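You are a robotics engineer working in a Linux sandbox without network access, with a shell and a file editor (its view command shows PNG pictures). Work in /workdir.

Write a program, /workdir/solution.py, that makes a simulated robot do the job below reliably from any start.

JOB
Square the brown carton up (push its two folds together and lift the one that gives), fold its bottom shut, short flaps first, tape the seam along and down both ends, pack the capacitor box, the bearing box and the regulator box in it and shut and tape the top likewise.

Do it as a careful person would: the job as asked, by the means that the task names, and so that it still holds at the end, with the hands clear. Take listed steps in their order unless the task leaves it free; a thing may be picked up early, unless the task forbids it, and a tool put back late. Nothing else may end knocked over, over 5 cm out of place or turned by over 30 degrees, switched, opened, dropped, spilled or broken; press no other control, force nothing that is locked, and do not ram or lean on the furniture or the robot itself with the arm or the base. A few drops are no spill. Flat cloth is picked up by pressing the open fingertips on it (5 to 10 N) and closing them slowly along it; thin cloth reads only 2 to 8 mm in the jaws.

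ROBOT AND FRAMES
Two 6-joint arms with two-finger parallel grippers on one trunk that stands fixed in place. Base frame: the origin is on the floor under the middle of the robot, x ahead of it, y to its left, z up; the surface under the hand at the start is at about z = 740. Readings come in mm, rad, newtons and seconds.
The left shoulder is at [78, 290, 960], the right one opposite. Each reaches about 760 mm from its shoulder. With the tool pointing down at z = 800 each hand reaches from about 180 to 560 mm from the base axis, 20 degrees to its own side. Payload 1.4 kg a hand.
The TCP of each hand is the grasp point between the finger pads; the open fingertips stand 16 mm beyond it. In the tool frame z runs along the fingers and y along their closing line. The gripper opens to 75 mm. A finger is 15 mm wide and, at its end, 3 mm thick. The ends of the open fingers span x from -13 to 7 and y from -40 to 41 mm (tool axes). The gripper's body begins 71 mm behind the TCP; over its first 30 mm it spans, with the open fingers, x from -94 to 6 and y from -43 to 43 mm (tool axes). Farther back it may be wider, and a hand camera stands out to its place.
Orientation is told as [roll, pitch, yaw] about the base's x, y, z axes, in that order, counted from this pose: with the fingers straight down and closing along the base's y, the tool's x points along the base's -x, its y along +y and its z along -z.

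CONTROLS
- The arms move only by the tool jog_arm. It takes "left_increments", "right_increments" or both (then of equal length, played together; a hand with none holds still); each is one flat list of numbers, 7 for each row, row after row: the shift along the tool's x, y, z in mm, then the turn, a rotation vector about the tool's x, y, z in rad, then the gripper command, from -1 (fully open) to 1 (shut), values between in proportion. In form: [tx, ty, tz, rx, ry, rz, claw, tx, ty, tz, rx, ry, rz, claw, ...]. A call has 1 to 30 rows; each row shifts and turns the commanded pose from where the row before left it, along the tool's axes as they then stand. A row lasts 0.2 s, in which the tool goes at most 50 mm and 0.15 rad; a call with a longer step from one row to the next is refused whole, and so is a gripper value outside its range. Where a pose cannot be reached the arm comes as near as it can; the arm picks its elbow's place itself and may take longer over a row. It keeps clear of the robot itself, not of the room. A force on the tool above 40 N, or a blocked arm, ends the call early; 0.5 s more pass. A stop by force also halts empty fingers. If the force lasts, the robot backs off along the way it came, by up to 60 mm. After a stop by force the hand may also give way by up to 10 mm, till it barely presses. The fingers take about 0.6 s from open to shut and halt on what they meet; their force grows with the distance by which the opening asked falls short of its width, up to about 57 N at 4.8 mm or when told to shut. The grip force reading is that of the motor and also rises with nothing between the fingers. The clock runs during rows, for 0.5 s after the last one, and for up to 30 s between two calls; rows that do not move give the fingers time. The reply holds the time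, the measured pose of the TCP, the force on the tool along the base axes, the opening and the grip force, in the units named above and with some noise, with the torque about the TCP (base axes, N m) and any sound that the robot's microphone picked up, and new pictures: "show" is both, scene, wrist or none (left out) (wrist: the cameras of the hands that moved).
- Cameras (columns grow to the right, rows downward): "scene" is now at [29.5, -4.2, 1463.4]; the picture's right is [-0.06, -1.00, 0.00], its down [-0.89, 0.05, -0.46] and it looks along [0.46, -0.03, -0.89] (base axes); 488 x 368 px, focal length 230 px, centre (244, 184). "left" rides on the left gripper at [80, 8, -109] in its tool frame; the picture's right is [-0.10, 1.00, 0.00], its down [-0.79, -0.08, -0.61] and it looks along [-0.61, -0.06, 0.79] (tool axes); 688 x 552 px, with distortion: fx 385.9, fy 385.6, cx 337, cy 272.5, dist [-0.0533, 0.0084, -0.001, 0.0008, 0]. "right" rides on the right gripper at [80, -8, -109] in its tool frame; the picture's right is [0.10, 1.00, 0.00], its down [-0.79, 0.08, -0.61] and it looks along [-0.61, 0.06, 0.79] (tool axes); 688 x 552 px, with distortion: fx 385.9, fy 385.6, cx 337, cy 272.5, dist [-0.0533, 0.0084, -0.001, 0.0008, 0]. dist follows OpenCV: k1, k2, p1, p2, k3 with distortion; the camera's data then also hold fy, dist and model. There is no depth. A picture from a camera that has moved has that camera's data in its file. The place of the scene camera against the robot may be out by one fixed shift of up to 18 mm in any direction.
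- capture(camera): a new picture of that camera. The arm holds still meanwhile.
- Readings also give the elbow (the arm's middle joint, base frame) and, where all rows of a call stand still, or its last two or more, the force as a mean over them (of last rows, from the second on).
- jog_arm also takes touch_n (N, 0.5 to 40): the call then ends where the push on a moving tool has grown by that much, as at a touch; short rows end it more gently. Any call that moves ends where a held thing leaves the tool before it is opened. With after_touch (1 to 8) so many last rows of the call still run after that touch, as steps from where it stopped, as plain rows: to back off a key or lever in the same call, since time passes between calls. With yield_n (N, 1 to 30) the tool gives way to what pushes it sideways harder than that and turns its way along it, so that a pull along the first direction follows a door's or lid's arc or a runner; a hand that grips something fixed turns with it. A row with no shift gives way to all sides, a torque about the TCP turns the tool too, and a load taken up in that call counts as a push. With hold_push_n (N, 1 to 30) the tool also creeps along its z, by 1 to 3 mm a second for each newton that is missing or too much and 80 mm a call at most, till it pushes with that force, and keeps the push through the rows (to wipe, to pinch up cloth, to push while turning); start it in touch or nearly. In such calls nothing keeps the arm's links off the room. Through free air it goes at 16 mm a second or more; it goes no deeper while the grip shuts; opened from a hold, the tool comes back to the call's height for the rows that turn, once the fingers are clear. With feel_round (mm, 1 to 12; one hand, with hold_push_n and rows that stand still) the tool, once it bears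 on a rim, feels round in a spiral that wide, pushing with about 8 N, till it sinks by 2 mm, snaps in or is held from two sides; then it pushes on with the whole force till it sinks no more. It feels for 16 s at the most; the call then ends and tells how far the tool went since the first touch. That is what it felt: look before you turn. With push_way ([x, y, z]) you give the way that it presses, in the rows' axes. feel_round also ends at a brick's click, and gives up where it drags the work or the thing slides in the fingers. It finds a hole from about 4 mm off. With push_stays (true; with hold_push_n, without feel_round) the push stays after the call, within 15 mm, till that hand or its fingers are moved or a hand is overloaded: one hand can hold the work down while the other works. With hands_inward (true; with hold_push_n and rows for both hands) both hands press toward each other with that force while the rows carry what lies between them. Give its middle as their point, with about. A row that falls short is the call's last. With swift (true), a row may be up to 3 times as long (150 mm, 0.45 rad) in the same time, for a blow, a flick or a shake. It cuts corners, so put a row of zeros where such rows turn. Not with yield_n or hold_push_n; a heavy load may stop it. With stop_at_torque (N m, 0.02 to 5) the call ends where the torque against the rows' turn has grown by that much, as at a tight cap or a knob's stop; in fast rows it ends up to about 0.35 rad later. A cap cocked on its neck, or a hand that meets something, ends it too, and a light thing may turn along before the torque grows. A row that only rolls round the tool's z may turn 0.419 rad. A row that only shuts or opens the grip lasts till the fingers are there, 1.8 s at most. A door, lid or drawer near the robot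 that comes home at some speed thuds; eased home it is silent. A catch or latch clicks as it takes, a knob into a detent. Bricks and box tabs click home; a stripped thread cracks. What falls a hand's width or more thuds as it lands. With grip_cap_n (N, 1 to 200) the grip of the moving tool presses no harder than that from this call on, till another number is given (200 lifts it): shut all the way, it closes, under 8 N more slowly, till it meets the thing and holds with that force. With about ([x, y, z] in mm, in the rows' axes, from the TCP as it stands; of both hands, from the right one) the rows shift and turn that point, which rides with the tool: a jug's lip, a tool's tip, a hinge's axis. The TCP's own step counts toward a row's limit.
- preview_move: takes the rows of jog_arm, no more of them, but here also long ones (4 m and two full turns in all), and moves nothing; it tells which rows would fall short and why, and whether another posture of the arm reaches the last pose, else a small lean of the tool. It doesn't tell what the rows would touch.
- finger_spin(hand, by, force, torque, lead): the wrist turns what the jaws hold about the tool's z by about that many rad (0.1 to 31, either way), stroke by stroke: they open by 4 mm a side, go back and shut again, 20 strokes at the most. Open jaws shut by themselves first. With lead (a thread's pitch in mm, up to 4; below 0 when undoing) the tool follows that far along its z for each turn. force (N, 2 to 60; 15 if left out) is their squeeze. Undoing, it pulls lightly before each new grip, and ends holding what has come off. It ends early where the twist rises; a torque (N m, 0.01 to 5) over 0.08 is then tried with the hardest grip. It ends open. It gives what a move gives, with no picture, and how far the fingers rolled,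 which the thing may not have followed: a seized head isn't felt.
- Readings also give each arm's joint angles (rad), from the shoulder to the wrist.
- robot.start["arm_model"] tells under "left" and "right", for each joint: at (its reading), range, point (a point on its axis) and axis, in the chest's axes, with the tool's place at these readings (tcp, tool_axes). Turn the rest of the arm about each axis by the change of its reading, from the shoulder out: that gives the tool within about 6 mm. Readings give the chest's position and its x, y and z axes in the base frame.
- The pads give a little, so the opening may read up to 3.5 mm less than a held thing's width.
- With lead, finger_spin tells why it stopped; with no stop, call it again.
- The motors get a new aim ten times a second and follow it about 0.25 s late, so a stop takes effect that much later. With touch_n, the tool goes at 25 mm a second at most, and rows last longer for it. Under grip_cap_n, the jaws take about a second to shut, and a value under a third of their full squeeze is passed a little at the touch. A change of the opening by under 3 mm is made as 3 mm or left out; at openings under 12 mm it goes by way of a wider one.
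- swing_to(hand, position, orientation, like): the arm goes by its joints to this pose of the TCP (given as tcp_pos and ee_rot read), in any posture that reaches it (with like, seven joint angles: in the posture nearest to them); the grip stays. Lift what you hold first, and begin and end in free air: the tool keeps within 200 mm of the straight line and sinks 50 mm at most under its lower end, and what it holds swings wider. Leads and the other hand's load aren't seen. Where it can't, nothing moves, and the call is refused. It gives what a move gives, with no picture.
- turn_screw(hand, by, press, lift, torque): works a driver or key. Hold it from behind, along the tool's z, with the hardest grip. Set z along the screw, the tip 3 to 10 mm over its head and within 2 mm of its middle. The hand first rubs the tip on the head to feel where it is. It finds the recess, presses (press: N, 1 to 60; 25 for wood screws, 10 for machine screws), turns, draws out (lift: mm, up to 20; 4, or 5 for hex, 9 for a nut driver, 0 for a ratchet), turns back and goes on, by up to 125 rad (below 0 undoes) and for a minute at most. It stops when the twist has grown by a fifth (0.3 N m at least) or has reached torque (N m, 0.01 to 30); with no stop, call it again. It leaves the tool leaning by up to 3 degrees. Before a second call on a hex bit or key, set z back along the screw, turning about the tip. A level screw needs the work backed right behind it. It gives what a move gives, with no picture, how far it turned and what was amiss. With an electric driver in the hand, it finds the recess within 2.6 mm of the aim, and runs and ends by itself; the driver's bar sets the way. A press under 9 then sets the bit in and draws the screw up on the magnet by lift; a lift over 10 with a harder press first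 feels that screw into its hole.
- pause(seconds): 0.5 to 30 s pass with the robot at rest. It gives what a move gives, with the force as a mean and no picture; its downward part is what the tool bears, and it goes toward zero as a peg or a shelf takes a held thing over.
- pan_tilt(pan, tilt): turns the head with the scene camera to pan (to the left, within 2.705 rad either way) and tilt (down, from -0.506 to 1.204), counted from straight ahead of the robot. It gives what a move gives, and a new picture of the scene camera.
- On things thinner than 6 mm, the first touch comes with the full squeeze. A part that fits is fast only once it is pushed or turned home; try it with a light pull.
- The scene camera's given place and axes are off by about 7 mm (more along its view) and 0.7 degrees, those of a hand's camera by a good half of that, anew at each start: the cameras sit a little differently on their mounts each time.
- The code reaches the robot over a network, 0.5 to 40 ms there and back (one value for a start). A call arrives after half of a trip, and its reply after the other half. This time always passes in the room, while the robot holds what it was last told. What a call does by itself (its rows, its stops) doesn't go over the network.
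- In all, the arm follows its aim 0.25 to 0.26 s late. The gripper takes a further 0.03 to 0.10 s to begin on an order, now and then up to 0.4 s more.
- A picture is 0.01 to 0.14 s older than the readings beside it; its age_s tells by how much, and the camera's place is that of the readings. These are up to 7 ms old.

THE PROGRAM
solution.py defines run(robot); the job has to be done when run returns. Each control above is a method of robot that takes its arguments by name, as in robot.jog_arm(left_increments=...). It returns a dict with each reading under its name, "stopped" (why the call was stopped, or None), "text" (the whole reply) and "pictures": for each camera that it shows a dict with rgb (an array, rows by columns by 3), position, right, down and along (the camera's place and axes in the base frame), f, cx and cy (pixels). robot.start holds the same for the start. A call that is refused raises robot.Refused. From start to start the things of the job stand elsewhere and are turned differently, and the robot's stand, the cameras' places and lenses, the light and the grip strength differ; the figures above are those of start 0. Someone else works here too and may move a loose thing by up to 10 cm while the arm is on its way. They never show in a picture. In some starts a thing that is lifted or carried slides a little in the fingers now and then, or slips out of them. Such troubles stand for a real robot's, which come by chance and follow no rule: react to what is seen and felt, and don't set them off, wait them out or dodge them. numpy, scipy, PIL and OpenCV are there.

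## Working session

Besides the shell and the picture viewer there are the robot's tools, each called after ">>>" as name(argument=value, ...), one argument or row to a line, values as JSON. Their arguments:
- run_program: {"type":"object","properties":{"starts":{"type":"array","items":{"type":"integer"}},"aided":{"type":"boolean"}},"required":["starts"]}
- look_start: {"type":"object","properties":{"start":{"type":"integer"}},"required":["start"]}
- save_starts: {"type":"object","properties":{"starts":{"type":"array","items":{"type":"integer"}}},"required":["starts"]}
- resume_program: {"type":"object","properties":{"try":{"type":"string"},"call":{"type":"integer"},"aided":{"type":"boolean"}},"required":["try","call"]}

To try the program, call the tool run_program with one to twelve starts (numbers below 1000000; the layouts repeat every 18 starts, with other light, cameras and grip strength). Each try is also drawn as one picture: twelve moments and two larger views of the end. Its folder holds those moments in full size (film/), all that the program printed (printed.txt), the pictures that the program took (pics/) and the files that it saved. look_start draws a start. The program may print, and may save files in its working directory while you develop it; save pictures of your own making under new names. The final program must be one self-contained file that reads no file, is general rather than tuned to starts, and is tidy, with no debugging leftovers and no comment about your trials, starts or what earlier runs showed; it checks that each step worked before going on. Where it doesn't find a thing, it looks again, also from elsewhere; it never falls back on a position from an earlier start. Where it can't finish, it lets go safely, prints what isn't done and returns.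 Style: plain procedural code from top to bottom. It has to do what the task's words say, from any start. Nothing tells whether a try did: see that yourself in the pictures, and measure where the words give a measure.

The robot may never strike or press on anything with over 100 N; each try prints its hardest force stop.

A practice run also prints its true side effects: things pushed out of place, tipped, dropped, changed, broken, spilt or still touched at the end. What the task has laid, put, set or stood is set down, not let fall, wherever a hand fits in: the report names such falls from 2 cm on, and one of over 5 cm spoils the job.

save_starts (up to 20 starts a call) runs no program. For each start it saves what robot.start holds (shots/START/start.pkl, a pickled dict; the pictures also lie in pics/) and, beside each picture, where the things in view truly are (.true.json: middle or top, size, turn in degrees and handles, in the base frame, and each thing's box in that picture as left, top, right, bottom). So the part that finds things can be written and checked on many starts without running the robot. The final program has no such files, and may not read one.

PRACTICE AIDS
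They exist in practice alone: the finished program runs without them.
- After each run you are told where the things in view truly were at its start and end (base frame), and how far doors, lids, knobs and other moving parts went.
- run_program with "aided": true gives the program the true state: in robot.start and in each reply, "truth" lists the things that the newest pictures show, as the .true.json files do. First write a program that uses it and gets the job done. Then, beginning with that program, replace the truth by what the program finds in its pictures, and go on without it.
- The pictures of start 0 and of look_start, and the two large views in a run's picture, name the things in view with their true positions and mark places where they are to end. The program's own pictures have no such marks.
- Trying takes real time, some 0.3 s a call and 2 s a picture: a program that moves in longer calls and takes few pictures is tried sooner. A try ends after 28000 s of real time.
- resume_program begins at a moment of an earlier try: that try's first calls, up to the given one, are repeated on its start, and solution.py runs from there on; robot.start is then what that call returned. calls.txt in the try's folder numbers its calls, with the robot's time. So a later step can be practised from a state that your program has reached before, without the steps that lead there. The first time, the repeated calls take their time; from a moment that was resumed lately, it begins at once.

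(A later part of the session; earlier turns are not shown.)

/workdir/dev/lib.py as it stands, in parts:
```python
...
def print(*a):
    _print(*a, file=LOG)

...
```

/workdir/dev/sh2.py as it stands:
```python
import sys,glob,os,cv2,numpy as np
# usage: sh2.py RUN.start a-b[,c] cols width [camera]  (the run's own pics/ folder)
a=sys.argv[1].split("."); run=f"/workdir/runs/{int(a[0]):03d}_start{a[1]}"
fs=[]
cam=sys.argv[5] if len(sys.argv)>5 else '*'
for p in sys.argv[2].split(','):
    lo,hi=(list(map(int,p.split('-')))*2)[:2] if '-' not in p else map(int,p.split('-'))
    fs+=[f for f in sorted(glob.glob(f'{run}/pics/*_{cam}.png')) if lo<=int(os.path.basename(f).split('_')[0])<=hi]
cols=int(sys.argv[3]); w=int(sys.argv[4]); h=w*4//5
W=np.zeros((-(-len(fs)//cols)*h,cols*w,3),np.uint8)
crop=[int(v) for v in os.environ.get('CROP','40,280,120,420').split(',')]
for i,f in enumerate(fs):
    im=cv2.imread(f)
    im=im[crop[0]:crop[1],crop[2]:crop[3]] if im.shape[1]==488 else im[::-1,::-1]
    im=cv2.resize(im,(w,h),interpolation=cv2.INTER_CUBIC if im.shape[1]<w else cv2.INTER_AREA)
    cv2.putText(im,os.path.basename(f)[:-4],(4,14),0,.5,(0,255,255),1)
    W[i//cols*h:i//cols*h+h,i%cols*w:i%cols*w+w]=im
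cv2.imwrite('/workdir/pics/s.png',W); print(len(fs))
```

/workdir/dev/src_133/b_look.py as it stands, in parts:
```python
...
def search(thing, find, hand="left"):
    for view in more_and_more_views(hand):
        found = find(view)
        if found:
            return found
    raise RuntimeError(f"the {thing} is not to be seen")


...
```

```bash
cd /workdir/src; sed -n 1,140p c_job.py; sed -n 258,300p c_job.py;  sed -n 858,1040p c_job.py; cat d_run.py
```

```text
# ---------------------------------------------------------------- the small boxes

def carton_walls():
    """Place, direction and size of each wall of the standing carton, as high as its flaps rise."""
    carton, (along, across) = state["carton"], carton_axes()
    height = rim_height() - TABLE + FLAP * np.cos(rad(min(carton["flaps"].values())))
    return [(carton["at"] + side * offset / 2, carton["yaw"], (*size, height)) for side in (1, -1)
            for offset, size in ((LENGTH * along, (BOARD, WIDTH)), (WIDTH * across, (LENGTH, BOARD)))
            if carton["stance"] != "lying"]


def box_grasp(name, like=None):
    """The most upright grasp that is within reach and clear of the other things: pose and span, or None."""
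    place, yaw, size = state["boxes"][name]
    obstacles = [AROUND_TRUNK] + carton_walls() + [box for other, box in state["boxes"].items() if other != name]
    choices = []
    for quarter, tilt, twist in itertools.product(range(4), range(-40, 31, 10), (0, -12, 12)):
        span = size[1 - quarter % 2]
        along = turn((yaw + quarter * np.pi / 2 + rad(twist)) * Z) @ X
        R = axes(blend(-Z, along, -tilt), along)
        pose = place + max(12, size[2] - 18) * Z - (5 + tilt / 5) * along, R
        if span < 55 and reachable("left", pose, 0.13):
            spheres = hand_spheres("left", pose, span + 25)
            room = min([clearance(spheres, *obstacle) for obstacle in obstacles] + [12])
            cost = abs(tilt) + 2 * abs(twist) + 1.5 * span - 5 * room + abs(solve_arm("left", pose)[0][5])
            choices.append((cost + (0 if like is None else 90 * np.linalg.norm(turn_between(like, R))), pose, span))
    return min(choices, key=lambda choice: choice[0])[1:] if choices else None


def above(hand, pose, height):
    return leaned_into_reach(hand, shifted(pose, height * Z))


def at_carton(place, distance):
    return state["carton"]["stance"] != "lying" and np.linalg.norm((place - state["carton"]["at"])[:2]) < distance


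def clear_above(hand, pose, height):
    """The pose raised by a height, or over the flaps where it is in or next to the standing carton."""
    return above(hand, pose, max(height, TABLE + 230 - pose[0][2]) if at_carton(pose[0], 200) else height)


def draw_nearer(hand, top, way, force):
    """Drags a thing that no grasp reaches along a way, with the fingertips on its top."""
    out = unit(outward(hand, top))
    pose = leaned_into_reach(hand, (top + 5 * out, axes(-Z, -out)), -force * Z)
    move({hand: route(hand, above(hand, pose, 50))}, opening=15)
    move({hand: [loaded(hand, pose, -force * Z), loaded(hand, shifted(pose, way), force * (0.4 * unit(way) - Z)),
                 shifted(pose, way + 60 * Z)]}, step=15)
    step_aside(hand)


def take_box(name):
    """Picks a box up with the left hand and notes the grasp in the box's own frame."""
    for _ in range(3):
        if not box_grasp(name):
            place, _, size = state["boxes"][name]
            draw_nearer("left", place + size * Z, -90 * unit(outward("left", place)), 3)
            locate_boxes()
    grasp, expected = box_grasp(name), state["boxes"][name][0]
    require(grasp, f"the {name} cannot be reached")
    move({"left": route("left", clear_above("left", grasp[0], 100)) + [above("left", grasp[0], 55)]}, opening=75)
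    seen = box_in(look("left"), name)
    if not seen:
        move({"left": [clear_above("left", shifted(grasp[0], shift * Y), 150) for shift in (0, 60)]})
        seen = box_in(look("left"), name)
    require(seen and np.linalg.norm(seen[0] - expected) < 30, f"the {name} was moved")
    state["boxes"][name] = seen

    # What the camera tells holds only while the wrist stays turned as it is.
    pose, span = box_grasp(name, grasp[0][1]) or grasp
    spare = 12 if at_carton(pose[0], 90) else 25
    move({"left": route("left", above("left", pose, 45)) + [pose]}, step=25, opening=span + spare)
    settle("left", pose, 4)
    shift = (box_in(look("left"), name) or seen)[0] - seen[0]
    note("again", shift.round())
    require(np.linalg.norm(shift) < 20 and pose_of("left")[0][2] < pose[0][2] + 9,
            f"the {name} is not between the fingers")
    state["maybe fallen"].add(name)
    take_hold("left", name, span, BOX_GRIP, leeway=14)
    note("held", name)
    place, yaw, size = state["boxes"].pop(name)
    state["box in hand"] = name, size, turn(-yaw * Z) @ (pose_of("left")[0] - place), turn(-yaw * Z) @ pose[1]
    move({"left": [clear_above("left", pose_of("left"), 80)]})


def release_box(spare):
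    grip("left", min(75, gap_of("left") + spare), grip_cap_n=200)
    name, size, _, _ = state.pop("box in hand")
    if size == BOXES[name]:
        state["maybe fallen"].discard(name)


def stock_place():
    """A free place on the table to the left of the work."""
    def merit(place):
        room = min([np.linalg.norm(place - box[0]) for box in state["boxes"].values()] + [105])
        return room + 3 * min(inside_table(place), 45)

    return max((vec(x, y, TABLE) for x in range(280, 510, 10) for y in np.arange(STOCK_EDGE + 20, 420, 10)), key=merit)


def stock_box():
    """Sets the box in the hand down at a free place, with its length pointing ahead."""
    name, size, tip, R = state["box in hand"]
    place, now = stock_place(), solve_arm("left", state["aim"]["left"])[0]
    choices = []
    for yaw in rad(np.arange(0, 360, 15)):
        pose = place + turn(yaw * Z) @ tip - 2 * Z, turn(yaw * Z) @ R
        fits = reachable("left", pose, 0.12) and reachable("left", shifted(pose, 50 * Z), 0.12)
        travel = abs(solve_arm("left", pose)[0] - now).max()
        choices.append((3 * abs(np.sin(yaw)) + 0.3 * travel - 10 * fits, yaw, pose))
    _, yaw, pose = min(choices, key=lambda choice: choice[0])
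    if at_carton(pose_of("left")[0], 200):
        step_aside("left")
    move({"left": route("left", above("left", pose, 70)) + [shifted(pose, 25 * Z), shifted(pose, 10 * Z), pose]})
    release_box(22)
    move({"left": [above("left", pose, 80)]})
    state["boxes"][name] = place, yaw, size


def boxes_in_the_way(leeway):
    locate_boxes()
    return [name for name, (place, _, _) in sorted(state["boxes"].items(), key=lambda item: -item[1][0][1])
            if place[1] < STOCK_EDGE - leeway or np.hypot(place[0] - 60, place[1] - 300) > 470 + leeway]


def clear_work_place(leeway=0):
    """Moves the boxes to the left of the work, where they can be taken from straight above."""
    for name in boxes_in_the_way(leeway):
        take_box(name)
        stock_box()
    step_aside("left")
    require(not boxes_in_the_way(leeway + 10), "a box is still in the way")


# ---------------------------------------------------------------- opening the carton

        carton["stance"] = "lying"
    require(carton["stance"] == stance, "the carton does not stand")


def lead_carton(path, step, twist=0.0):
    """Takes the carton between two fingertips on its end walls and leads their midpoint along (place, direction)s."""
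    def station(middle, yaw, force, spare=0, rise=0):
        along, aims = turn(yaw * Z) @ X, {}
        for hand, side in SIDE.items():
            tip = middle - side * (LENGTH / 2 + BOARD + spare) * along + rise * Z
            aims[hand] = poker(hand, tip, turn(side * twist * Z) @ along, side * 38, side * force * along)
        return aims

    first, last = path[0], path[-1]
    over, beside = station(*first, 0, 45, 90), station(*first, 0, 25)
    move({hand: route(hand, over[hand], beside[hand]) for hand in SIDE}, opening=0)
    confirm_carton()
    move(together(station(*first, 0), station(*first, 8)), step=10)
    move(together(*(station(*numbers, 8) for numbers in path), station(*last, 0), station(*last, 0, 25)),
         step=step, spin=0.1)
    move({hand: route(hand, station(*last, 0, 45, 90)[hand], aside(hand)) for hand in SIDE})


def slide_carton(site):
    look_at_carton()
    at, yaw = state["carton"]["at"], state["carton"]["yaw"]
    lead_carton([(at + way * (site["at"] - at) + (rim_height() - TABLE - 35) * Z, yaw + way * (site["yaw"] - yaw))
                 for way in np.linspace(0, 1, 5)], 20)
    look_at_carton()
    require(carton_near(site, 25), "the carton did not come along")


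def carton_near(site, limit):
    carton = state["carton"]
    return np.linalg.norm(carton["at"] - site["at"]) < limit and abs(carton["yaw"] - site["yaw"]) < limit / 150


# ---------------------------------------------------------------- flaps

def rim_height():
    """Height of the long flaps' hinges on the side that is up."""
    return TABLE + HEIGHT + (FLAP if state["carton"]["stance"] == "inverted" else BOARD / 2)


# ---------------------------------------------------------------- turning over and packing

def lay_on_side():
    """Lifts the carton between two fingertips off its middle, so that it swings its opening toward the robot."""
    carton = state["carton"]
    look_at_carton()
    if tape_shown() > 0.5:
        lead_carton([(carton["at"] + reach * carton_axes()[1] + height * Z, carton["yaw"])
                     for reach, height in ((-40, 111), (-40, 190), (-5, 190), (0, 125))], 10, rad(14))
        note("turned")
        look_at_carton()
        require(tape_shown() < 0.5, "the carton did not turn over")
    carton.update(stance="lying", floor=True, flaps=dict.fromkeys(SHUT, 0.0))


def in_carton(aside, height, lengthwise=4):
    """The left hand in the open carton, with its fingers closing across it and its wrist leaning off the flaps."""
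    along, across = carton_axes()
    tip = state["carton"]["at"] + lengthwise * along + aside * across + (2 * BOARD + height) * Z
    return leaned_into_reach("left", (tip, axes((lengthwise + 8) * along + max(aside, 0) * across - 180 * Z, -along)))


def enter_carton(level):
    over = in_carton(0, level + 200)
    move({"left": route("left", above("left", shifted(over, -175 * carton_axes()[0]), 5), over)})
    confirm_carton()
    move({"left": [in_carton(0, level + 165)]})
    state["carton"]["at"] = state["carton"]["at"] + carton_offset("left", 250 * Z)[0] * (1, 1, 0)
    move({"left": [in_carton(0, level + 130), in_carton(0, level + 90)]}, step=20)


def leave_carton():
    move({"left": [in_carton(0, height) for height in (75, 130, 215)]}, step=25)
    step_aside("left")


def lower_hand(aside, level, lengthwise):
    """Lowers the left fingertips to a level over the carton's floor, and tells whether they got there."""
    start = in_carton(aside, level + 48, lengthwise)
    move({"left": [shifted(state["aim"]["left"], (start[0] - state["aim"]["left"][0]) * Z), start]}, step=20)
    settle("left", start)
    move({"left": [shifted(state["aim"]["left"], -50 * Z)]}, step=9)
    note("down", pose_of("left")[0] - in_carton(aside, level, lengthwise)[0])
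    return pose_of("left")[0][2] < start[0][2] - 32


def push_to_wall(side, beside, lengthwise):
    """Goes down beside a box and opens the fingers, so that it slides up to its wall. They come up again open."""
    require(any(lower_hand(beside + shift, 6, lengthwise) for shift in (-5, -12, 2, -19, 9)),
            "the fingers find no way down between the boxes")
    for opening, aside in ((20, -8), (38, 0), (56, 3)):
        move({"left": [in_carton(side * aside, 8, lengthwise)]}, step=4, opening=opening)
    note("spread")
    move({"left": [in_carton(0, 70)]}, step=20, opening=50)


def make_room(width):
    """Pushes the packed boxes to their walls till so wide a strip of the floor is free. Returns its middle."""
    enter_carton(15)
    for name in 2 * state["packed"][::-1] + [None]:
        move({"left": [in_carton(0, 70)]}, step=20, opening=0)
        outlines, edges = sight_packed(state["packed"]), {-1: WIDTH / 2}
        edges.update({PACKING_SIDE[box]: min(PACKING_SIDE[box] * corners[:, 1]) for box, corners in outlines.items()})
        note("room", np.round(list(edges.values())), np.round([corners[:, 0].mean() for corners in outlines.values()]))
        if sum(edges.values()) > width or not name:
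            break

        # The fingers widen to one side, so they bear on the box's middle when their tips are off it.
        side, lengthwise = PACKING_SIDE[name], np.clip(outlines[name][:, 0].mean() - 15, -8, 12)
        push_to_wall(side, side * (edges[side] - min(14, sum(edges.values()) / 2)), lengthwise)
    leave_carton()
    return state["carton"]["at"] + (edges[1] - edges[-1]) / 2 * carton_axes()[1]


def pack_box(name):
    """Sets a box down on the carton's floor: toward the far or the near wall, or between the others."""
    look_at_carton()
    clear_work_place(10)
    carton, side = state["carton"], PACKING_SIDE[name]
    place = make_room(100 if side else 64) if state["packed"] else carton["at"] + 15 * side * carton_axes()[1]
    look_at_carton()
    take_box(name)
    level = state["box in hand"][2][2]
    enter_carton(level)
    aside = np.clip((place - carton["at"]) @ carton_axes()[1], -20, 20)
    require(any(lower_hand(aside + shift, level, 6) for shift in (0, 6, -6, 12, -12)),
            f"the {name} finds no room in the carton")
    release_box(18 if side else 9)
    move({"left": [shifted(state["aim"]["left"], 40 * Z), in_carton(0, 90)]}, step=15)
    sight_packed([name])
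    state["packed"].append(name)
    leave_carton()


# ---------------------------------------------------------------- the job

def shutting(side):
    return [(f"fold the short flaps of the {side}", fold_short_flaps),
            (f"take the tape gun for the {side}", take_gun),
            (f"fold the far long flap of the {side}", crease_long_flap, "far"),
            (f"fold the near long flap of the {side}", crease_long_flap, "near"),
            (f"tape the {side}", tape_seam),
            (f"lay the tape gun down after the {side}", rest_gun),
            (f"slide the carton back after the {side}", slide_carton, TURNING_SITE)]


STEPS = [("find the things", survey),
         ("clear the work place", clear_work_place),
         ("square the carton up", square_up),
         ("stand the carton bottom up", stand_up, "inverted", WORK_PLACE - 110 * Y, -np.pi / 2),
         *shutting("bottom"),
         ("lay the carton on its side", lay_on_side),
         ("stand the carton upright", stand_up, "upright", WORK_PLACE, PACK_YAW),
         *((f"pack the {name}", pack_box, name) for name in PACKING_SIDE),
         *shutting("top"),
         ("put the tape gun back", return_gun)]


def let_go():
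    """Takes the load off the arms and draws them clear. A box is set down; the tape gun stays in the hand."""
    for hand, thing in (("right", "gun in hand"), ("left", "box in hand")):
        if gap_of(hand) < 1 or thing not in state:
            state.pop(thing, None)
            state["holding"].discard(hand)
    if "right" in state["holding"]:
        move({"right": [carrying_gun(shifted(pose_of("right"), height * Z)) for height in (0, 50)]})
        withdraw_gun()
    free = {hand: pose_of(hand) for hand in ("right", "left") if hand not in state["holding"]}
    move(together(free))
    for hand, pose in free.items():
        grip(hand, min(75, gap_of(hand) + 12), grip_cap_n=200)
        back = shifted(pose, -30 * pose[1][:, 2])
        move({hand: [clear_above(hand, back if clearance(hand_spheres(hand, back, 75), *TRUNK) > 30 else pose, 50)]})
        grip(hand, 75)
        step_aside(hand)
    if "left" in state["holding"]:
        move({"left": [clear_above("left", pose_of("left"), 50)]})
        stock_box()
        step_aside("left")


def attempt(step, *arguments):
    """Tries a step up to seven times, and lets go before each new try."""
    for left in reversed(range(7)):
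        try:
            return step(*arguments)
        except RuntimeError as trouble:  # noted
            note("!!", trouble, gap_of("left"), gap_of("right"))
            if not left:
                raise
            if step is not let_go:
                attempt(let_go)


def begin(robot):
    state.clear()
    state.update(robot=robot, reading={name: value for name, value in robot.start.items() if name != "pictures"})
    state.update(aim={hand: pose_of(hand) for hand in SIDE}, opening=dict.fromkeys(SIDE, 75.0))
    state.update(holding=set(), astray=set(), head=None, mounts={}, white={}, clutter=False)
    state.update({"packed": [], "maybe fallen": set(), "seam correction": 0, "push correction": 0, "faulty runs": 0})
    state["bare table"] = vec(*itertools.product(range(280, 570, 10), range(-620, 330, 10), [TABLE]))
    state["carton"] = dict(stance="lying", yaw=-np.pi / 2, skew=rad(2), floor=False, flaps=dict.fromkeys(SHUT, 0.0))


def give_up():
    """Leaves the hands empty and clear, and the tape gun where it was found."""
    try:
        attempt(let_go)
        if "right" in state["holding"]:
            attempt(rest_gun)
        if "gun home" in state:
            attempt(return_gun)
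    except RuntimeError as trouble:
        print(f"Not everything could be put away: {trouble}.")


def run(robot):
    begin(robot)
    for done, (_, step, *arguments) in enumerate(STEPS):
        try:
            attempt(step, *arguments)
        except RuntimeError as trouble:
            print(f"Stopped because {trouble}. Not done: {'; '.join(name for name, *_ in STEPS[done:])}.")
            give_up()
            return
    print("The carton is packed, shut and taped.")
```

```bash
cd /workdir; ls runs/133_start184/pics/*.png | tail -45 | xargs -n1 basename | tr '\n' ' '; python3 dev/sh2.py 133.184 430-566 5 380 scene
```

```text
355_scene.png 356_scene.png 358_scene.png 360_scene.png 362_left.png 365_left.png 390_scene.png 391_scene.png 393_scene.png 395_scene.png 397_left.png 400_left.png 425_scene.png 426_scene.png 428_scene.png 430_scene.png 432_left.png 435_left.png 462_scene.png 463_scene.png 465_scene.png 467_scene.png 469_left.png 472_left.png 496_scene.png 497_scene.png 499_scene.png 501_scene.png 503_left.png 506_left.png 516_scene.png 517_scene.png 519_scene.png 521_scene.png 523_left.png 526_left.png 536_scene.png 537_scene.png 539_scene.png 541_scene.png 543_left.png 546_left.png 556_scene.png 558_right.png 565_scene.png 19
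```

View /workdir/pics/s.png

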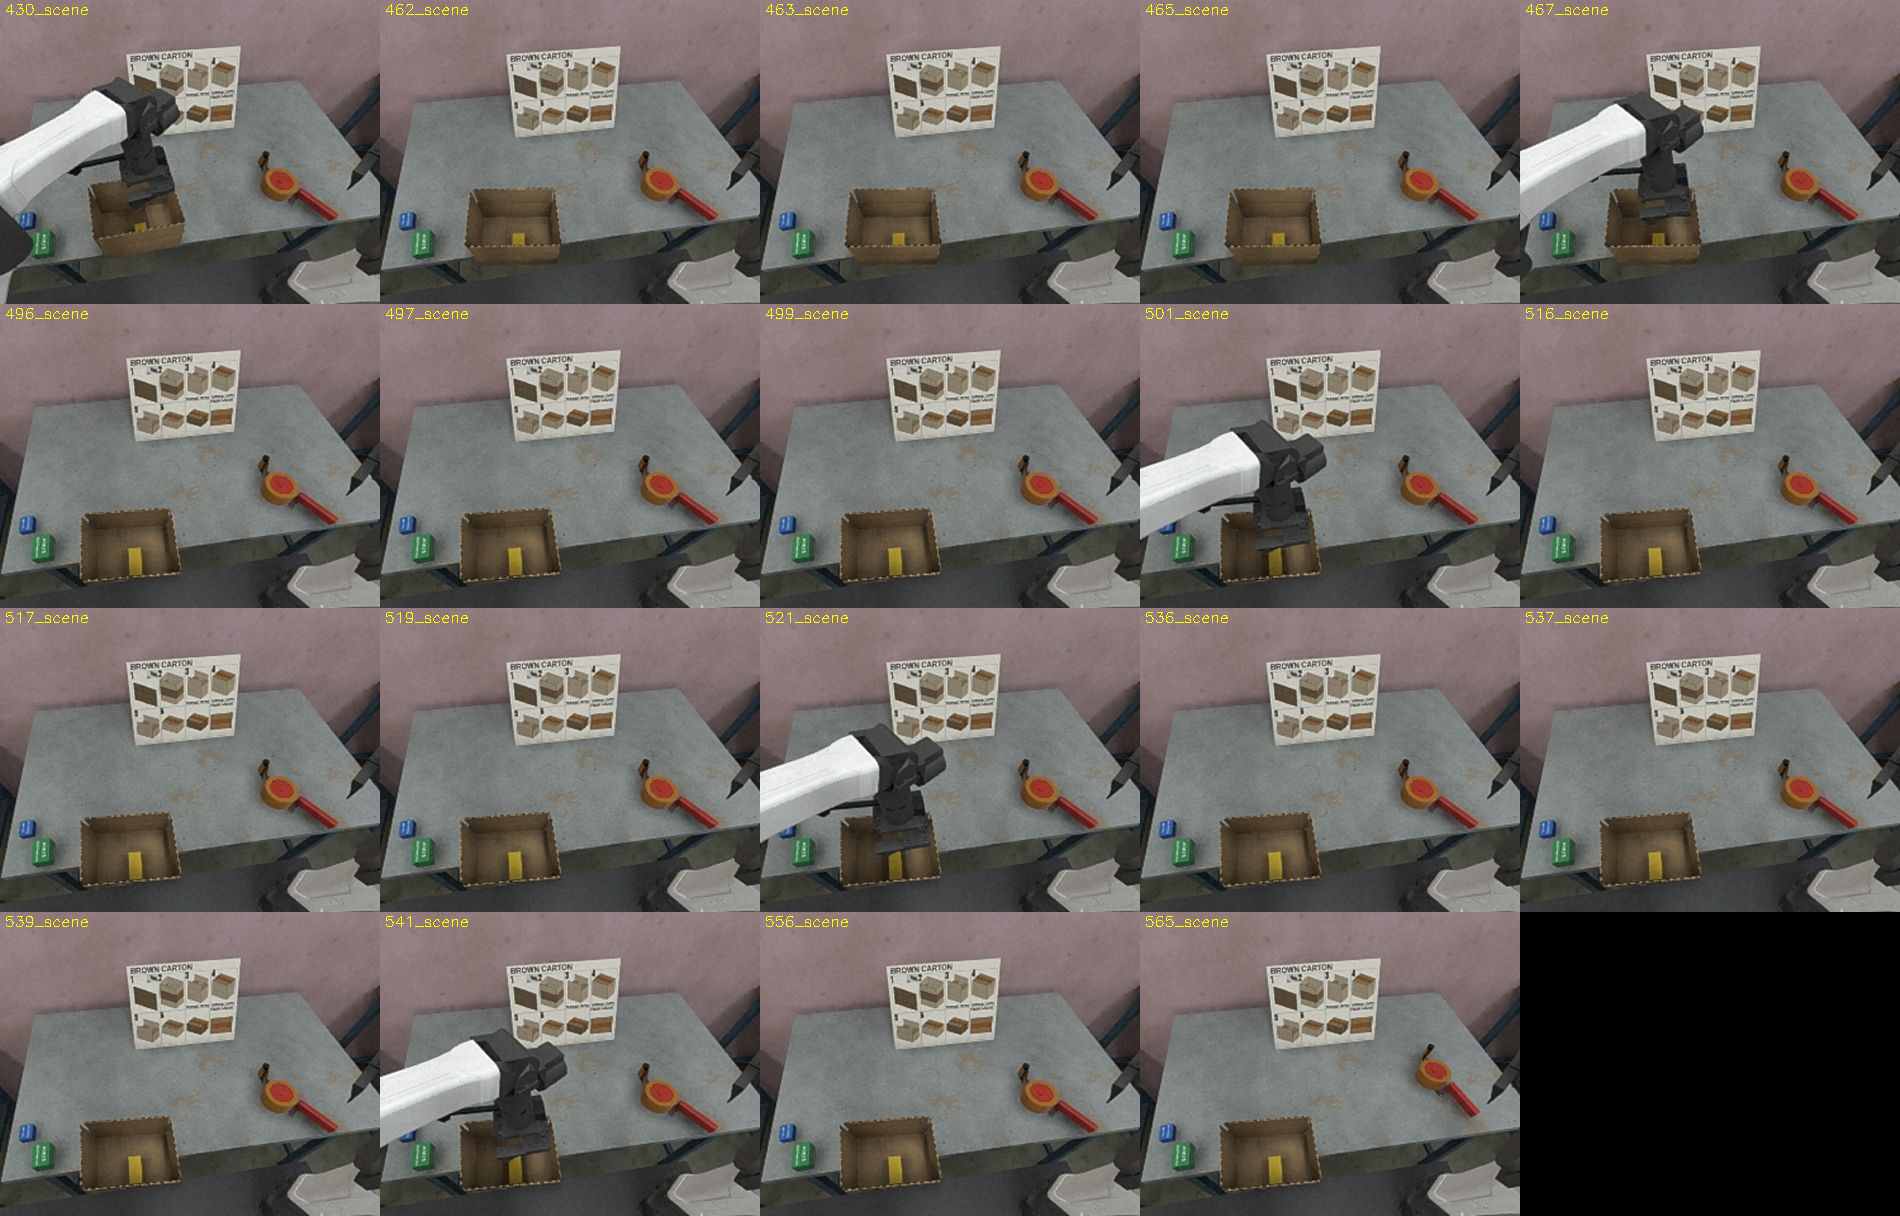

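```bash
cd /workdir; python3 dev/sh2.py 133.184 318-475 6 320
```

```text
36
```

View /workdir/pics/s.png

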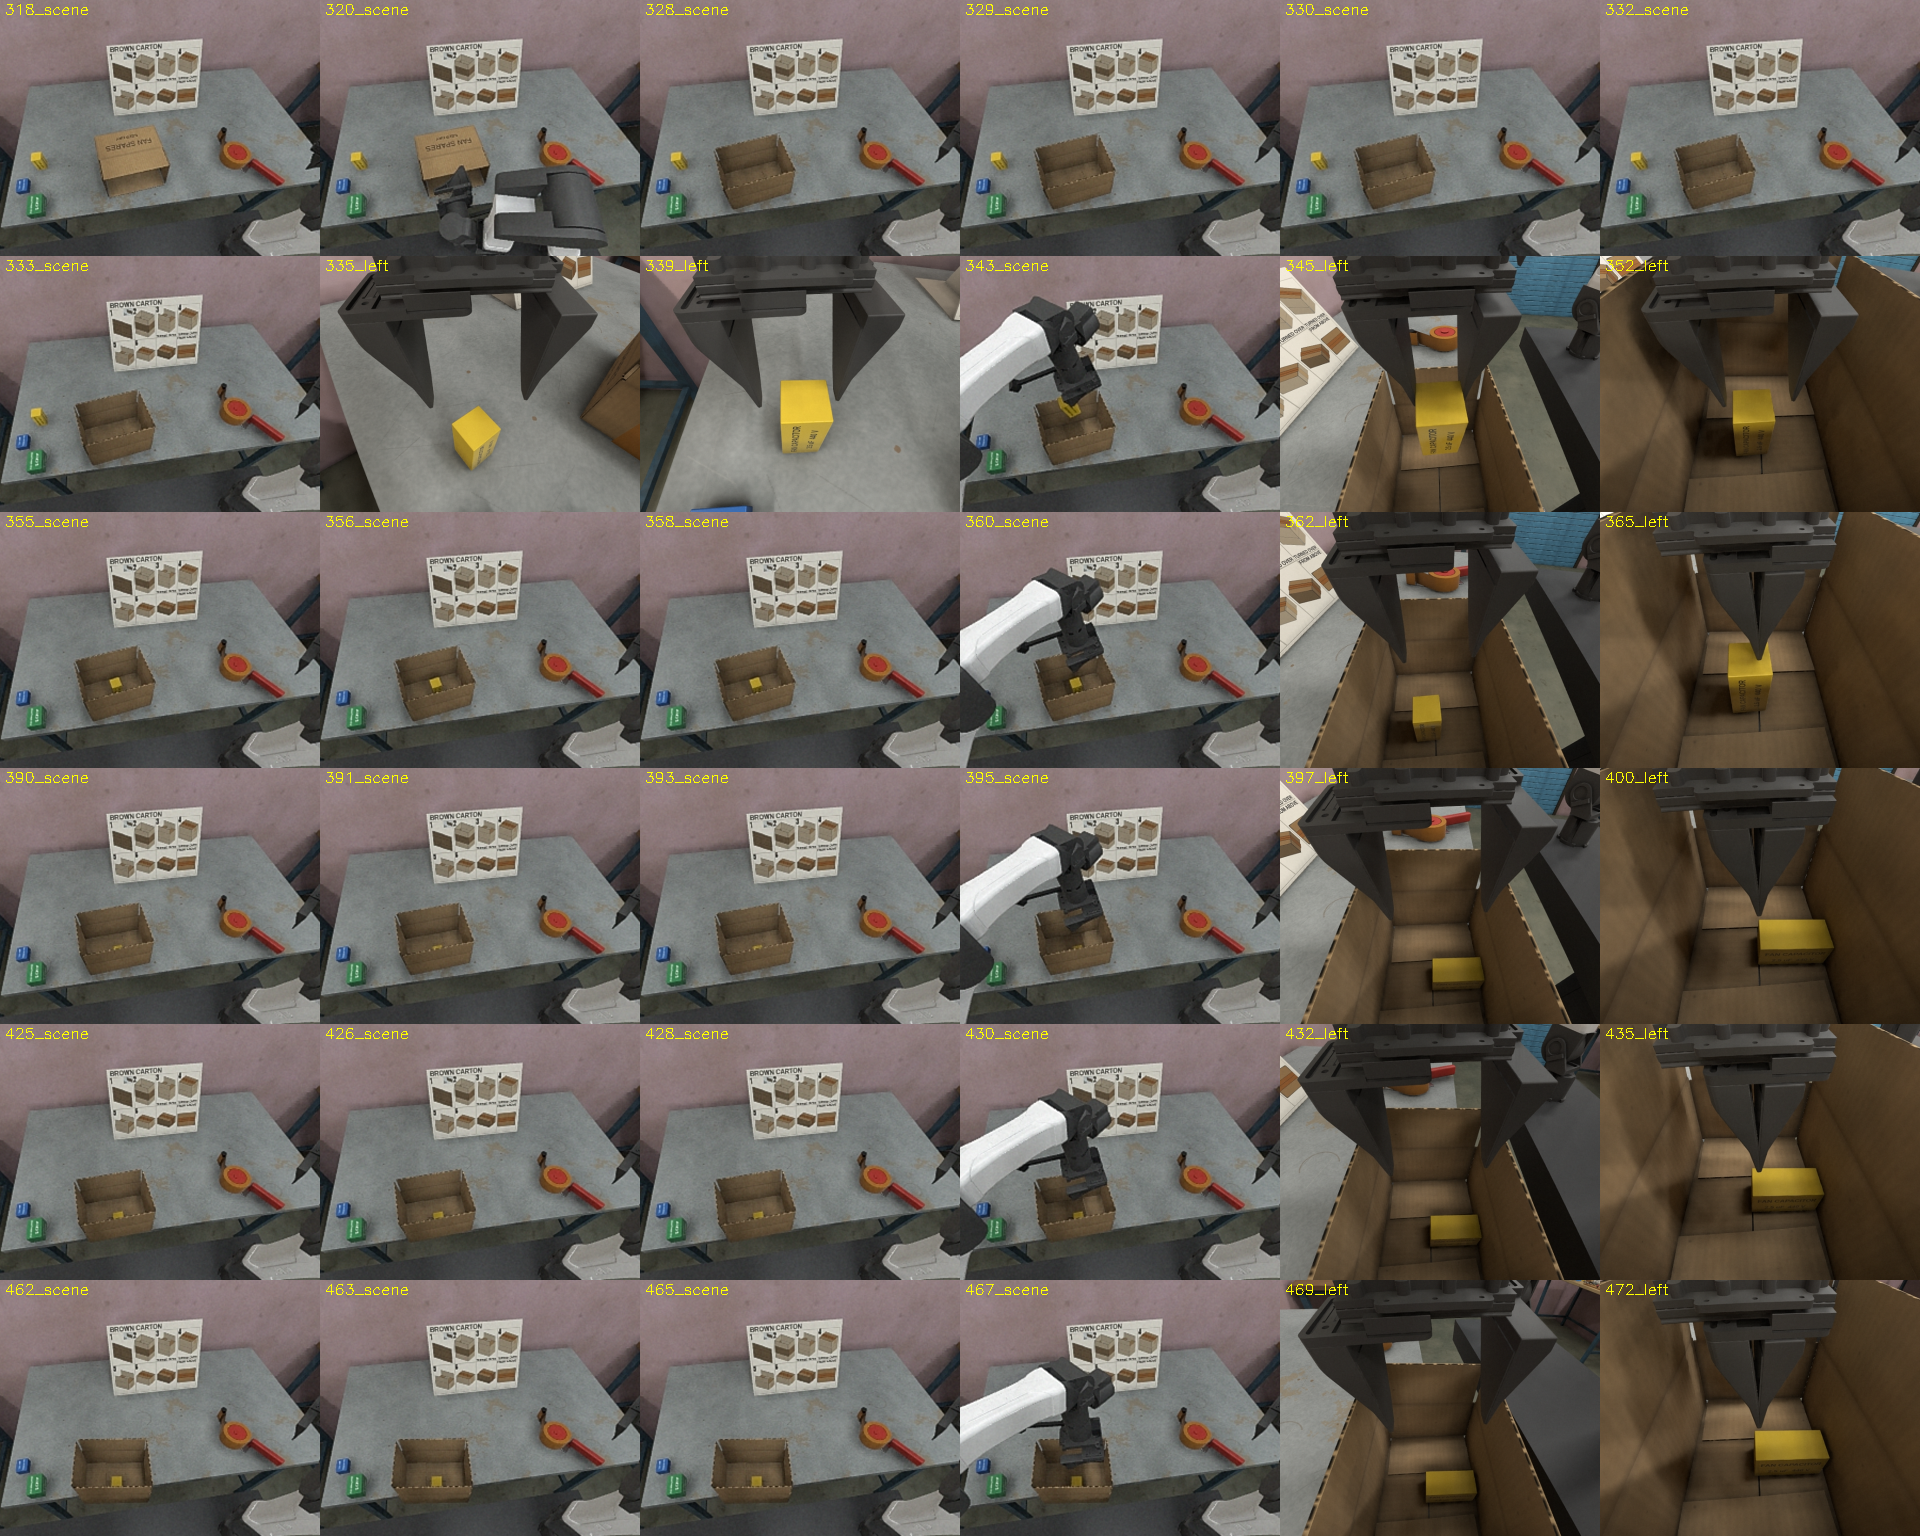

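```bash
cd /workdir; python3 dev/sh2.py 133.184 0-75 6 320; grep -n "^BOXES\|^PACKING_SIDE\|^LENGTH\|^WIDTH\|^HEIGHT\|^BOX_GRIP\|^WORK_PLACE\|^PACK_YAW\|^STOCK_EDGE\|^TURNING_SITE\|^FLAP" -A1 src/*.py | cut -c1-170; grep -n "^def " src/b_look.py src/a_base.py | cut -d: -f3- | cut -c5-70 | tr '\n' ';'
```

```text
23
src/a_base.py:28:LENGTH, WIDTH, HEIGHT, FLAP, BOARD = 220.0, 150.0, 100.6, 76.8, 3.5
src/a_base.py-29-SHUT = dict.fromkeys(("near", "far", "left", "right"), 90.0)
--
src/a_base.py:31:BOXES = {"capacitor box": (75, 36, 36), "regulator box": (70, 50, 45), "bearing box": (50, 40, 28)}
src/a_base.py:32:PACKING_SIDE = {"capacitor box": 1, "bearing box": -1, "regulator box": 0}
src/a_base.py:33:BOX_GRIP = 10
src/a_base.py:34:STOCK_EDGE = 262.0
src/a_base.py-35-HOLD_BACK, PUSH_RADIUS, PINCH_DEPTH = 45.0, 62.0, 19.0
src/a_base.py:36:WORK_PLACE = np.array([365, -20, TABLE])
src/a_base.py:37:TURNING_SITE = {"at": np.array([435, -70, TABLE]), "yaw": rad(-90)}
src/a_base.py-38-FAR_CREASE_SITE = {"at": np.array([420, -190, TABLE]), "yaw": rad(-83)}
--
src/a_base.py:40:PACK_YAW = rad(-72)
src/a_base.py-41-
table_colour(view, rgb):;view_of(camera, picture):;look(camera, swing=0.0):;project(view, points):;point_at(view, pixel, height):;sample(view, image, points):;likeness(view, colour):;evidence(view, colour):;agreement(view, shape):;fit(view, shape_of, guess, steps, stiffness=0.0):;best_fit(view, kinds, steps, stiffness=0.0):;displacement(view, shape, pivot):;inside_table(place):;patches(view, colour, height, least):;prism(outline, low, high):;disc(x, y, radius):;box_shape(name, size, numbers):;fingertip_shape(pose, numbers):;carton_shape(carton, numbers):;known_carton(**changes):;gun_shape(view, place, G):;resting_gun(lie, numbers):;resting_gun_shape(view, lie, numbers):;find_table(view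):;find_clutter(view):;calibrate_head_camera(before):;more_and_more_views(hand):;search(thing, find, hand="left"):;box_in(view, name):;carton_in(view, **changes):;gun_in(view):;look_at_carton():;confirm_carton():;offset_in(view, hand, thing, shape, limit, pivot=0 * Z):;carton_offset(hand, pivot=0 * Z):;edge_offset(view, edge, way):;locate_boxes():;sight_packed(names):;locate_gun():;gun_offset():;survey():;vec(*values):;unit(v):;turn(rotation_vector):;turn_between(a, b):;blend(a, b, degrees):;axes(z, x):;shifted(pose, shift):;heading(R):;wrapped(angle, period=2 * np.pi):;arm_chain(hand, q):;solve_arm(hand, pose):;outward(hand, place):;reachable(hand, pose, margin=0.08):;leaned_into_reach(hand, pose, force=0 * Z):;within_ranges(hand, pose):;loaded(hand, pose, force, at=None, moment=(0, 0, 0)):;hand_spheres(hand, pose, opening):;arm_spheres(hand, q, opening):;clearance(spheres, place, yaw, size):;ask(control, **arguments):;pose_of(hand):;gap_of(hand):;cut_into_rows(paths, step, spin):;increments(hand, poses):;move(paths, step=45.0, spin=0.145, opening=None, **options):;restore_aim(hand):;route(hand, *goals):;settle(hand, pose, tolerance=2.5):;grip(hand, opening, **options):;take_hold(hand, thing, width, force=200, leeway=8):;raised(hand, azimuth, reach):;aside(hand):;step_aside(*hands):;require(condition, failure):;
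```

View /workdir/pics/s.png

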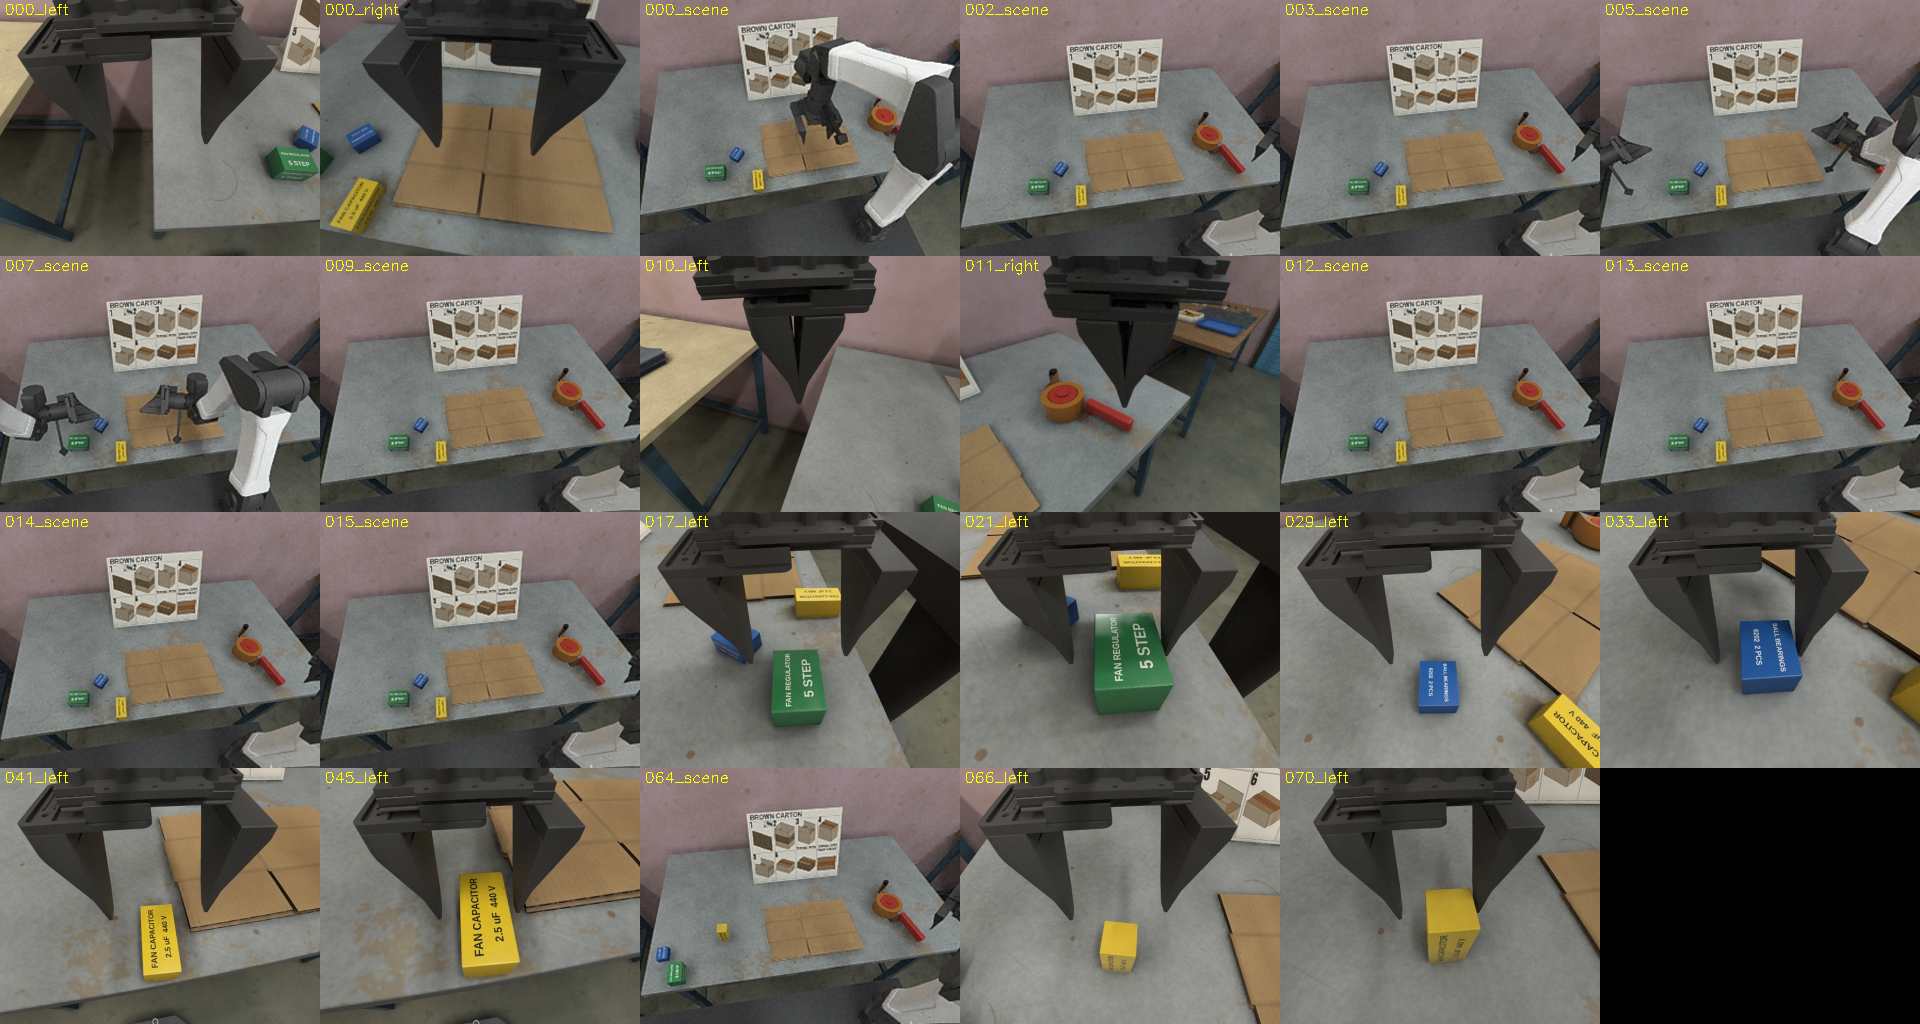

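```bash
cd /workdir/src; python3 - <<'E'
import re
s=open('b_look.py').read()+open('a_base.py').read()
for n in ['box_shape','best_fit','box_in','locate_boxes','sight_packed','look_at_carton','confirm_carton','carton_in','carton_offset','leaned_into_reach','reachable','take_hold','route','move','search']:
    m=re.search(r'^def '+n+r'\(.*?(?=^def |^# ---|\Z)',s,re.S|re.M)
    print(m.group(0).rstrip()+'\n')
E
```

```text
def box_shape(name, size, numbers):
    x, y, yaw, floor = numbers
    corners = prism(itertools.product((-size[0] / 2, size[0] / 2), (-size[1] / 2, size[1] / 2)), 0, size[2])
    return [(name, corners @ turn(yaw * Z).T + (x, y, floor))]

def best_fit(view, kinds, steps, stiffness=0.0):
    """Fits each (label, shape function, guesses): the winner's label, numbers and evidence per pixel."""
    fits = [(label, *fit(view, shape_of, guess, steps, stiffness)) for label, shape_of, guesses in kinds
            for guess in sorted(guesses, key=lambda guess: -agreement(view, shape_of(vec(*guess)))[0])[:2]]
    label, numbers, _, share = max(fits, key=lambda result: result[2], default=(None, None, 0, 0))
    return label, numbers, share

def box_in(view, name):
    """Place, direction and size of a box. One that has fallen may lie on any of its sides."""
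    a, b, c = BOXES[name]
    sizes = [(a, b, c)] + [(a, c, b), (b, c, a)] * (name in state["maybe fallen"])
    guesses = [(*place[:2], yaw, TABLE) for place in patches(view, name, TABLE + c / 2, 500)
               for yaw in rad(np.arange(0, 180, 20))]
    size, numbers, share = best_fit(view, [(size, partial(box_shape, name, size), guesses) for size in sizes],
                                    (6, 6, 0.2, 4), (0, 0, 0, 0.004))
    note("share", name, share) if share < 0.5 else None
    return (vec(*numbers[:2], TABLE), numbers[2], size) if share > 0.25 else None

def locate_boxes():
    view = look("scene")
    state["boxes"] = {name: box_in(view, name) or search(name, partial(box_in, name=name))
                      for name in BOXES if name not in state["packed"]}

def sight_packed(names):
    """The corners of boxes, along and across the carton, as the left hand sees them from inside it."""
    view, outlines = look("left"), {}
    view["hsv"] = cv2.cvtColor(view["rgb"] / LIGHT_IN_CARTON, cv2.COLOR_RGB2HSV)
    for name in names:
        seen = box_in(view, name)
        require(seen and np.linalg.norm(seen[0] - state["carton"]["at"]) < 100, f"the {name} is not in the carton")
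        (_, corners), = box_shape(name, seen[2], (*seen[0][:2], seen[1], TABLE))
        outlines[name] = (corners - state["carton"]["at"]) @ turn(state["carton"]["yaw"] * Z)
    return outlines

def look_at_carton():
    state["carton"].update(search("carton", carton_in))

def confirm_carton():
    """With the hands close by, makes sure that the carton is still where it was seen."""
    view = look("scene")
    seen = carton_in(view)
    require(seen, "the carton was moved")
    (here, area), (there, _) = agreement(view, known_carton()), agreement(view, known_carton(**seen))
    shift = np.linalg.norm(seen["at"] - state["carton"]["at"])
    require(shift < 16 or there - here < 0.05 * area, "the carton was moved")

def carton_in(view, **changes):
    """The carton's place, direction and skew."""
    carton, kinds = dict(state["carton"], **changes), []
    for skew in {carton["skew"], max(carton["skew"], rad(70))}:
        middle = np.vstack([corners for _, corners in carton_shape(carton, (0, 0, 0, skew))]).mean(0)
        guesses = [(*(place - turn(yaw * Z) @ middle)[:2], yaw, skew)
                   for place in patches(view, "card", middle[2], 12000)
                   for yaw in carton["yaw"] + rad(np.arange(-45, 46, 15))]
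        if "at" in carton:
            guesses.append((*carton["at"][:2], carton["yaw"], skew))
        kinds.append((None, partial(carton_shape, carton), guesses))
    _, numbers, share = best_fit(view, kinds, (12, 12, 0.08, 0.1), (0, 0, 0, 0.001))
    return dict(at=vec(*numbers[:2], TABLE), yaw=numbers[2], skew=numbers[3]) if share > 0.3 else None

def carton_offset(hand, pivot=0 * Z):
    """The carton's offset as a hand sees it. A box in the fingers speaks neither for nor against card behind it."""
    view = look(hand)
    if "box in hand" in state:
        (name, size, grasp, Q), (tip, R) = state["box in hand"], pose_of("left")
        (_, corners), = box_shape(name, np.add(size, 5), (0, 0, 0, -2))
        outline = project(view, tip + (corners - grasp) @ Q @ R.T)
        cv2.fillConvexPoly(evidence(view, "card"), cv2.convexHull(outline.astype(np.int32)), 0.05)
    return offset_in(view, hand, "carton", known_carton(), 35, pivot)

def leaned_into_reach(hand, pose, force=0 * Z):
    """The pose with the tool leaned outward, or inward, as little as lets the hand exert the force there."""
    across = unit(np.cross(outward(hand, pose[0]), Z))
    for margin, degrees in itertools.product((0.12, 0.02, -0.1), sorted(range(-60, 61, 2), key=abs)):
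        leaned = pose[0], turn(rad(degrees) * across) @ pose[1]
        if reachable(hand, leaned, margin) and solve_arm(hand, loaded(hand, leaned, force))[1] > margin - 0.08:
            return leaned
    raise RuntimeError(f"the {hand} hand cannot reach {pose[0].round()}")

def reachable(hand, pose, margin=0.08):
    return solve_arm(hand, pose)[1] > margin and clearance(hand_spheres(hand, pose, 75), *TRUNK) > 150 * margin

def take_hold(hand, thing, width, force=200, leeway=8):
    require(abs(grip(hand, 0, grip_cap_n=force) - width) < min(0.75 * width, leeway), f"the {thing} was missed")
    state["holding"].add(hand)

def route(hand, *goals):
    """Poses through free air from the present aim by way of the goals, with all joints turning evenly."""
    path, q = [], solve_arm(hand, state["aim"][hand])[0]
    for goal in goals:
        end = solve_arm(hand, within_ranges(hand, goal))[0]
        probe = [arm_chain(hand, angles)[-1] for angles in np.linspace(q, end, 9)]
        count = 1 + int(8 * max(max(np.linalg.norm(b[0] - a[0]) / 43, np.linalg.norm(turn_between(a[1], b[1])) / 0.139)
                                for a, b in zip(probe, probe[1:])))
        path += [arm_chain(hand, angles)[-1] for angles in np.linspace(q, end, count + 1)[1:]]
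        q = end
    return path

def move(paths, step=45.0, spin=0.145, opening=None, **options):
    """Takes each named hand through its list of poses. Returns what was heard on the way."""
    if opening is not None:
        state["opening"].update(dict.fromkeys(paths, opening))
        state["holding"] -= set(paths)
    rows = cut_into_rows(paths, step, spin)
    heard = ""
    while any(rows.values()):
        reply = ask("jog_arm", **{hand + "_increments": increments(hand, rows[hand][:30]) for hand in rows}, **options)
        heard += " ".join(line for line in reply["text"].split("\n") if "heard" in line)
        stopped, short = reply["stopped"], "out of reach" in reply["text"]
        done = int(re.search(r"row (\d+)", stopped or reply["text"])[1]) if stopped or short else 30
        for hand in rows:
            state["aim"][hand] = pose_of(hand) if stopped else rows[hand][:done][-1]
        state["astray"].update(SIDE if stopped or short else ())
        require(not short or "short by 0.0 mm" in reply["text"], "a move fell short")
        require(not stopped or "left the tool" in stopped, f"a move was stopped ({stopped})")
        lost = {hand for hand in state["holding"] if gap_of(hand) < 1}
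        state["holding"] -= lost
        require(lost.isdisjoint(rows), "what was held slipped out of the fingers")
        rows = cut_into_rows({hand: poses[done - bool(stopped):] for hand, poses in rows.items()}, step, spin)
    return heard

def search(thing, find, hand="left"):
    for view in more_and_more_views(hand):
        found = find(view)
        if found:
            return found
    raise RuntimeError(f"the {thing} is not to be seen")
```

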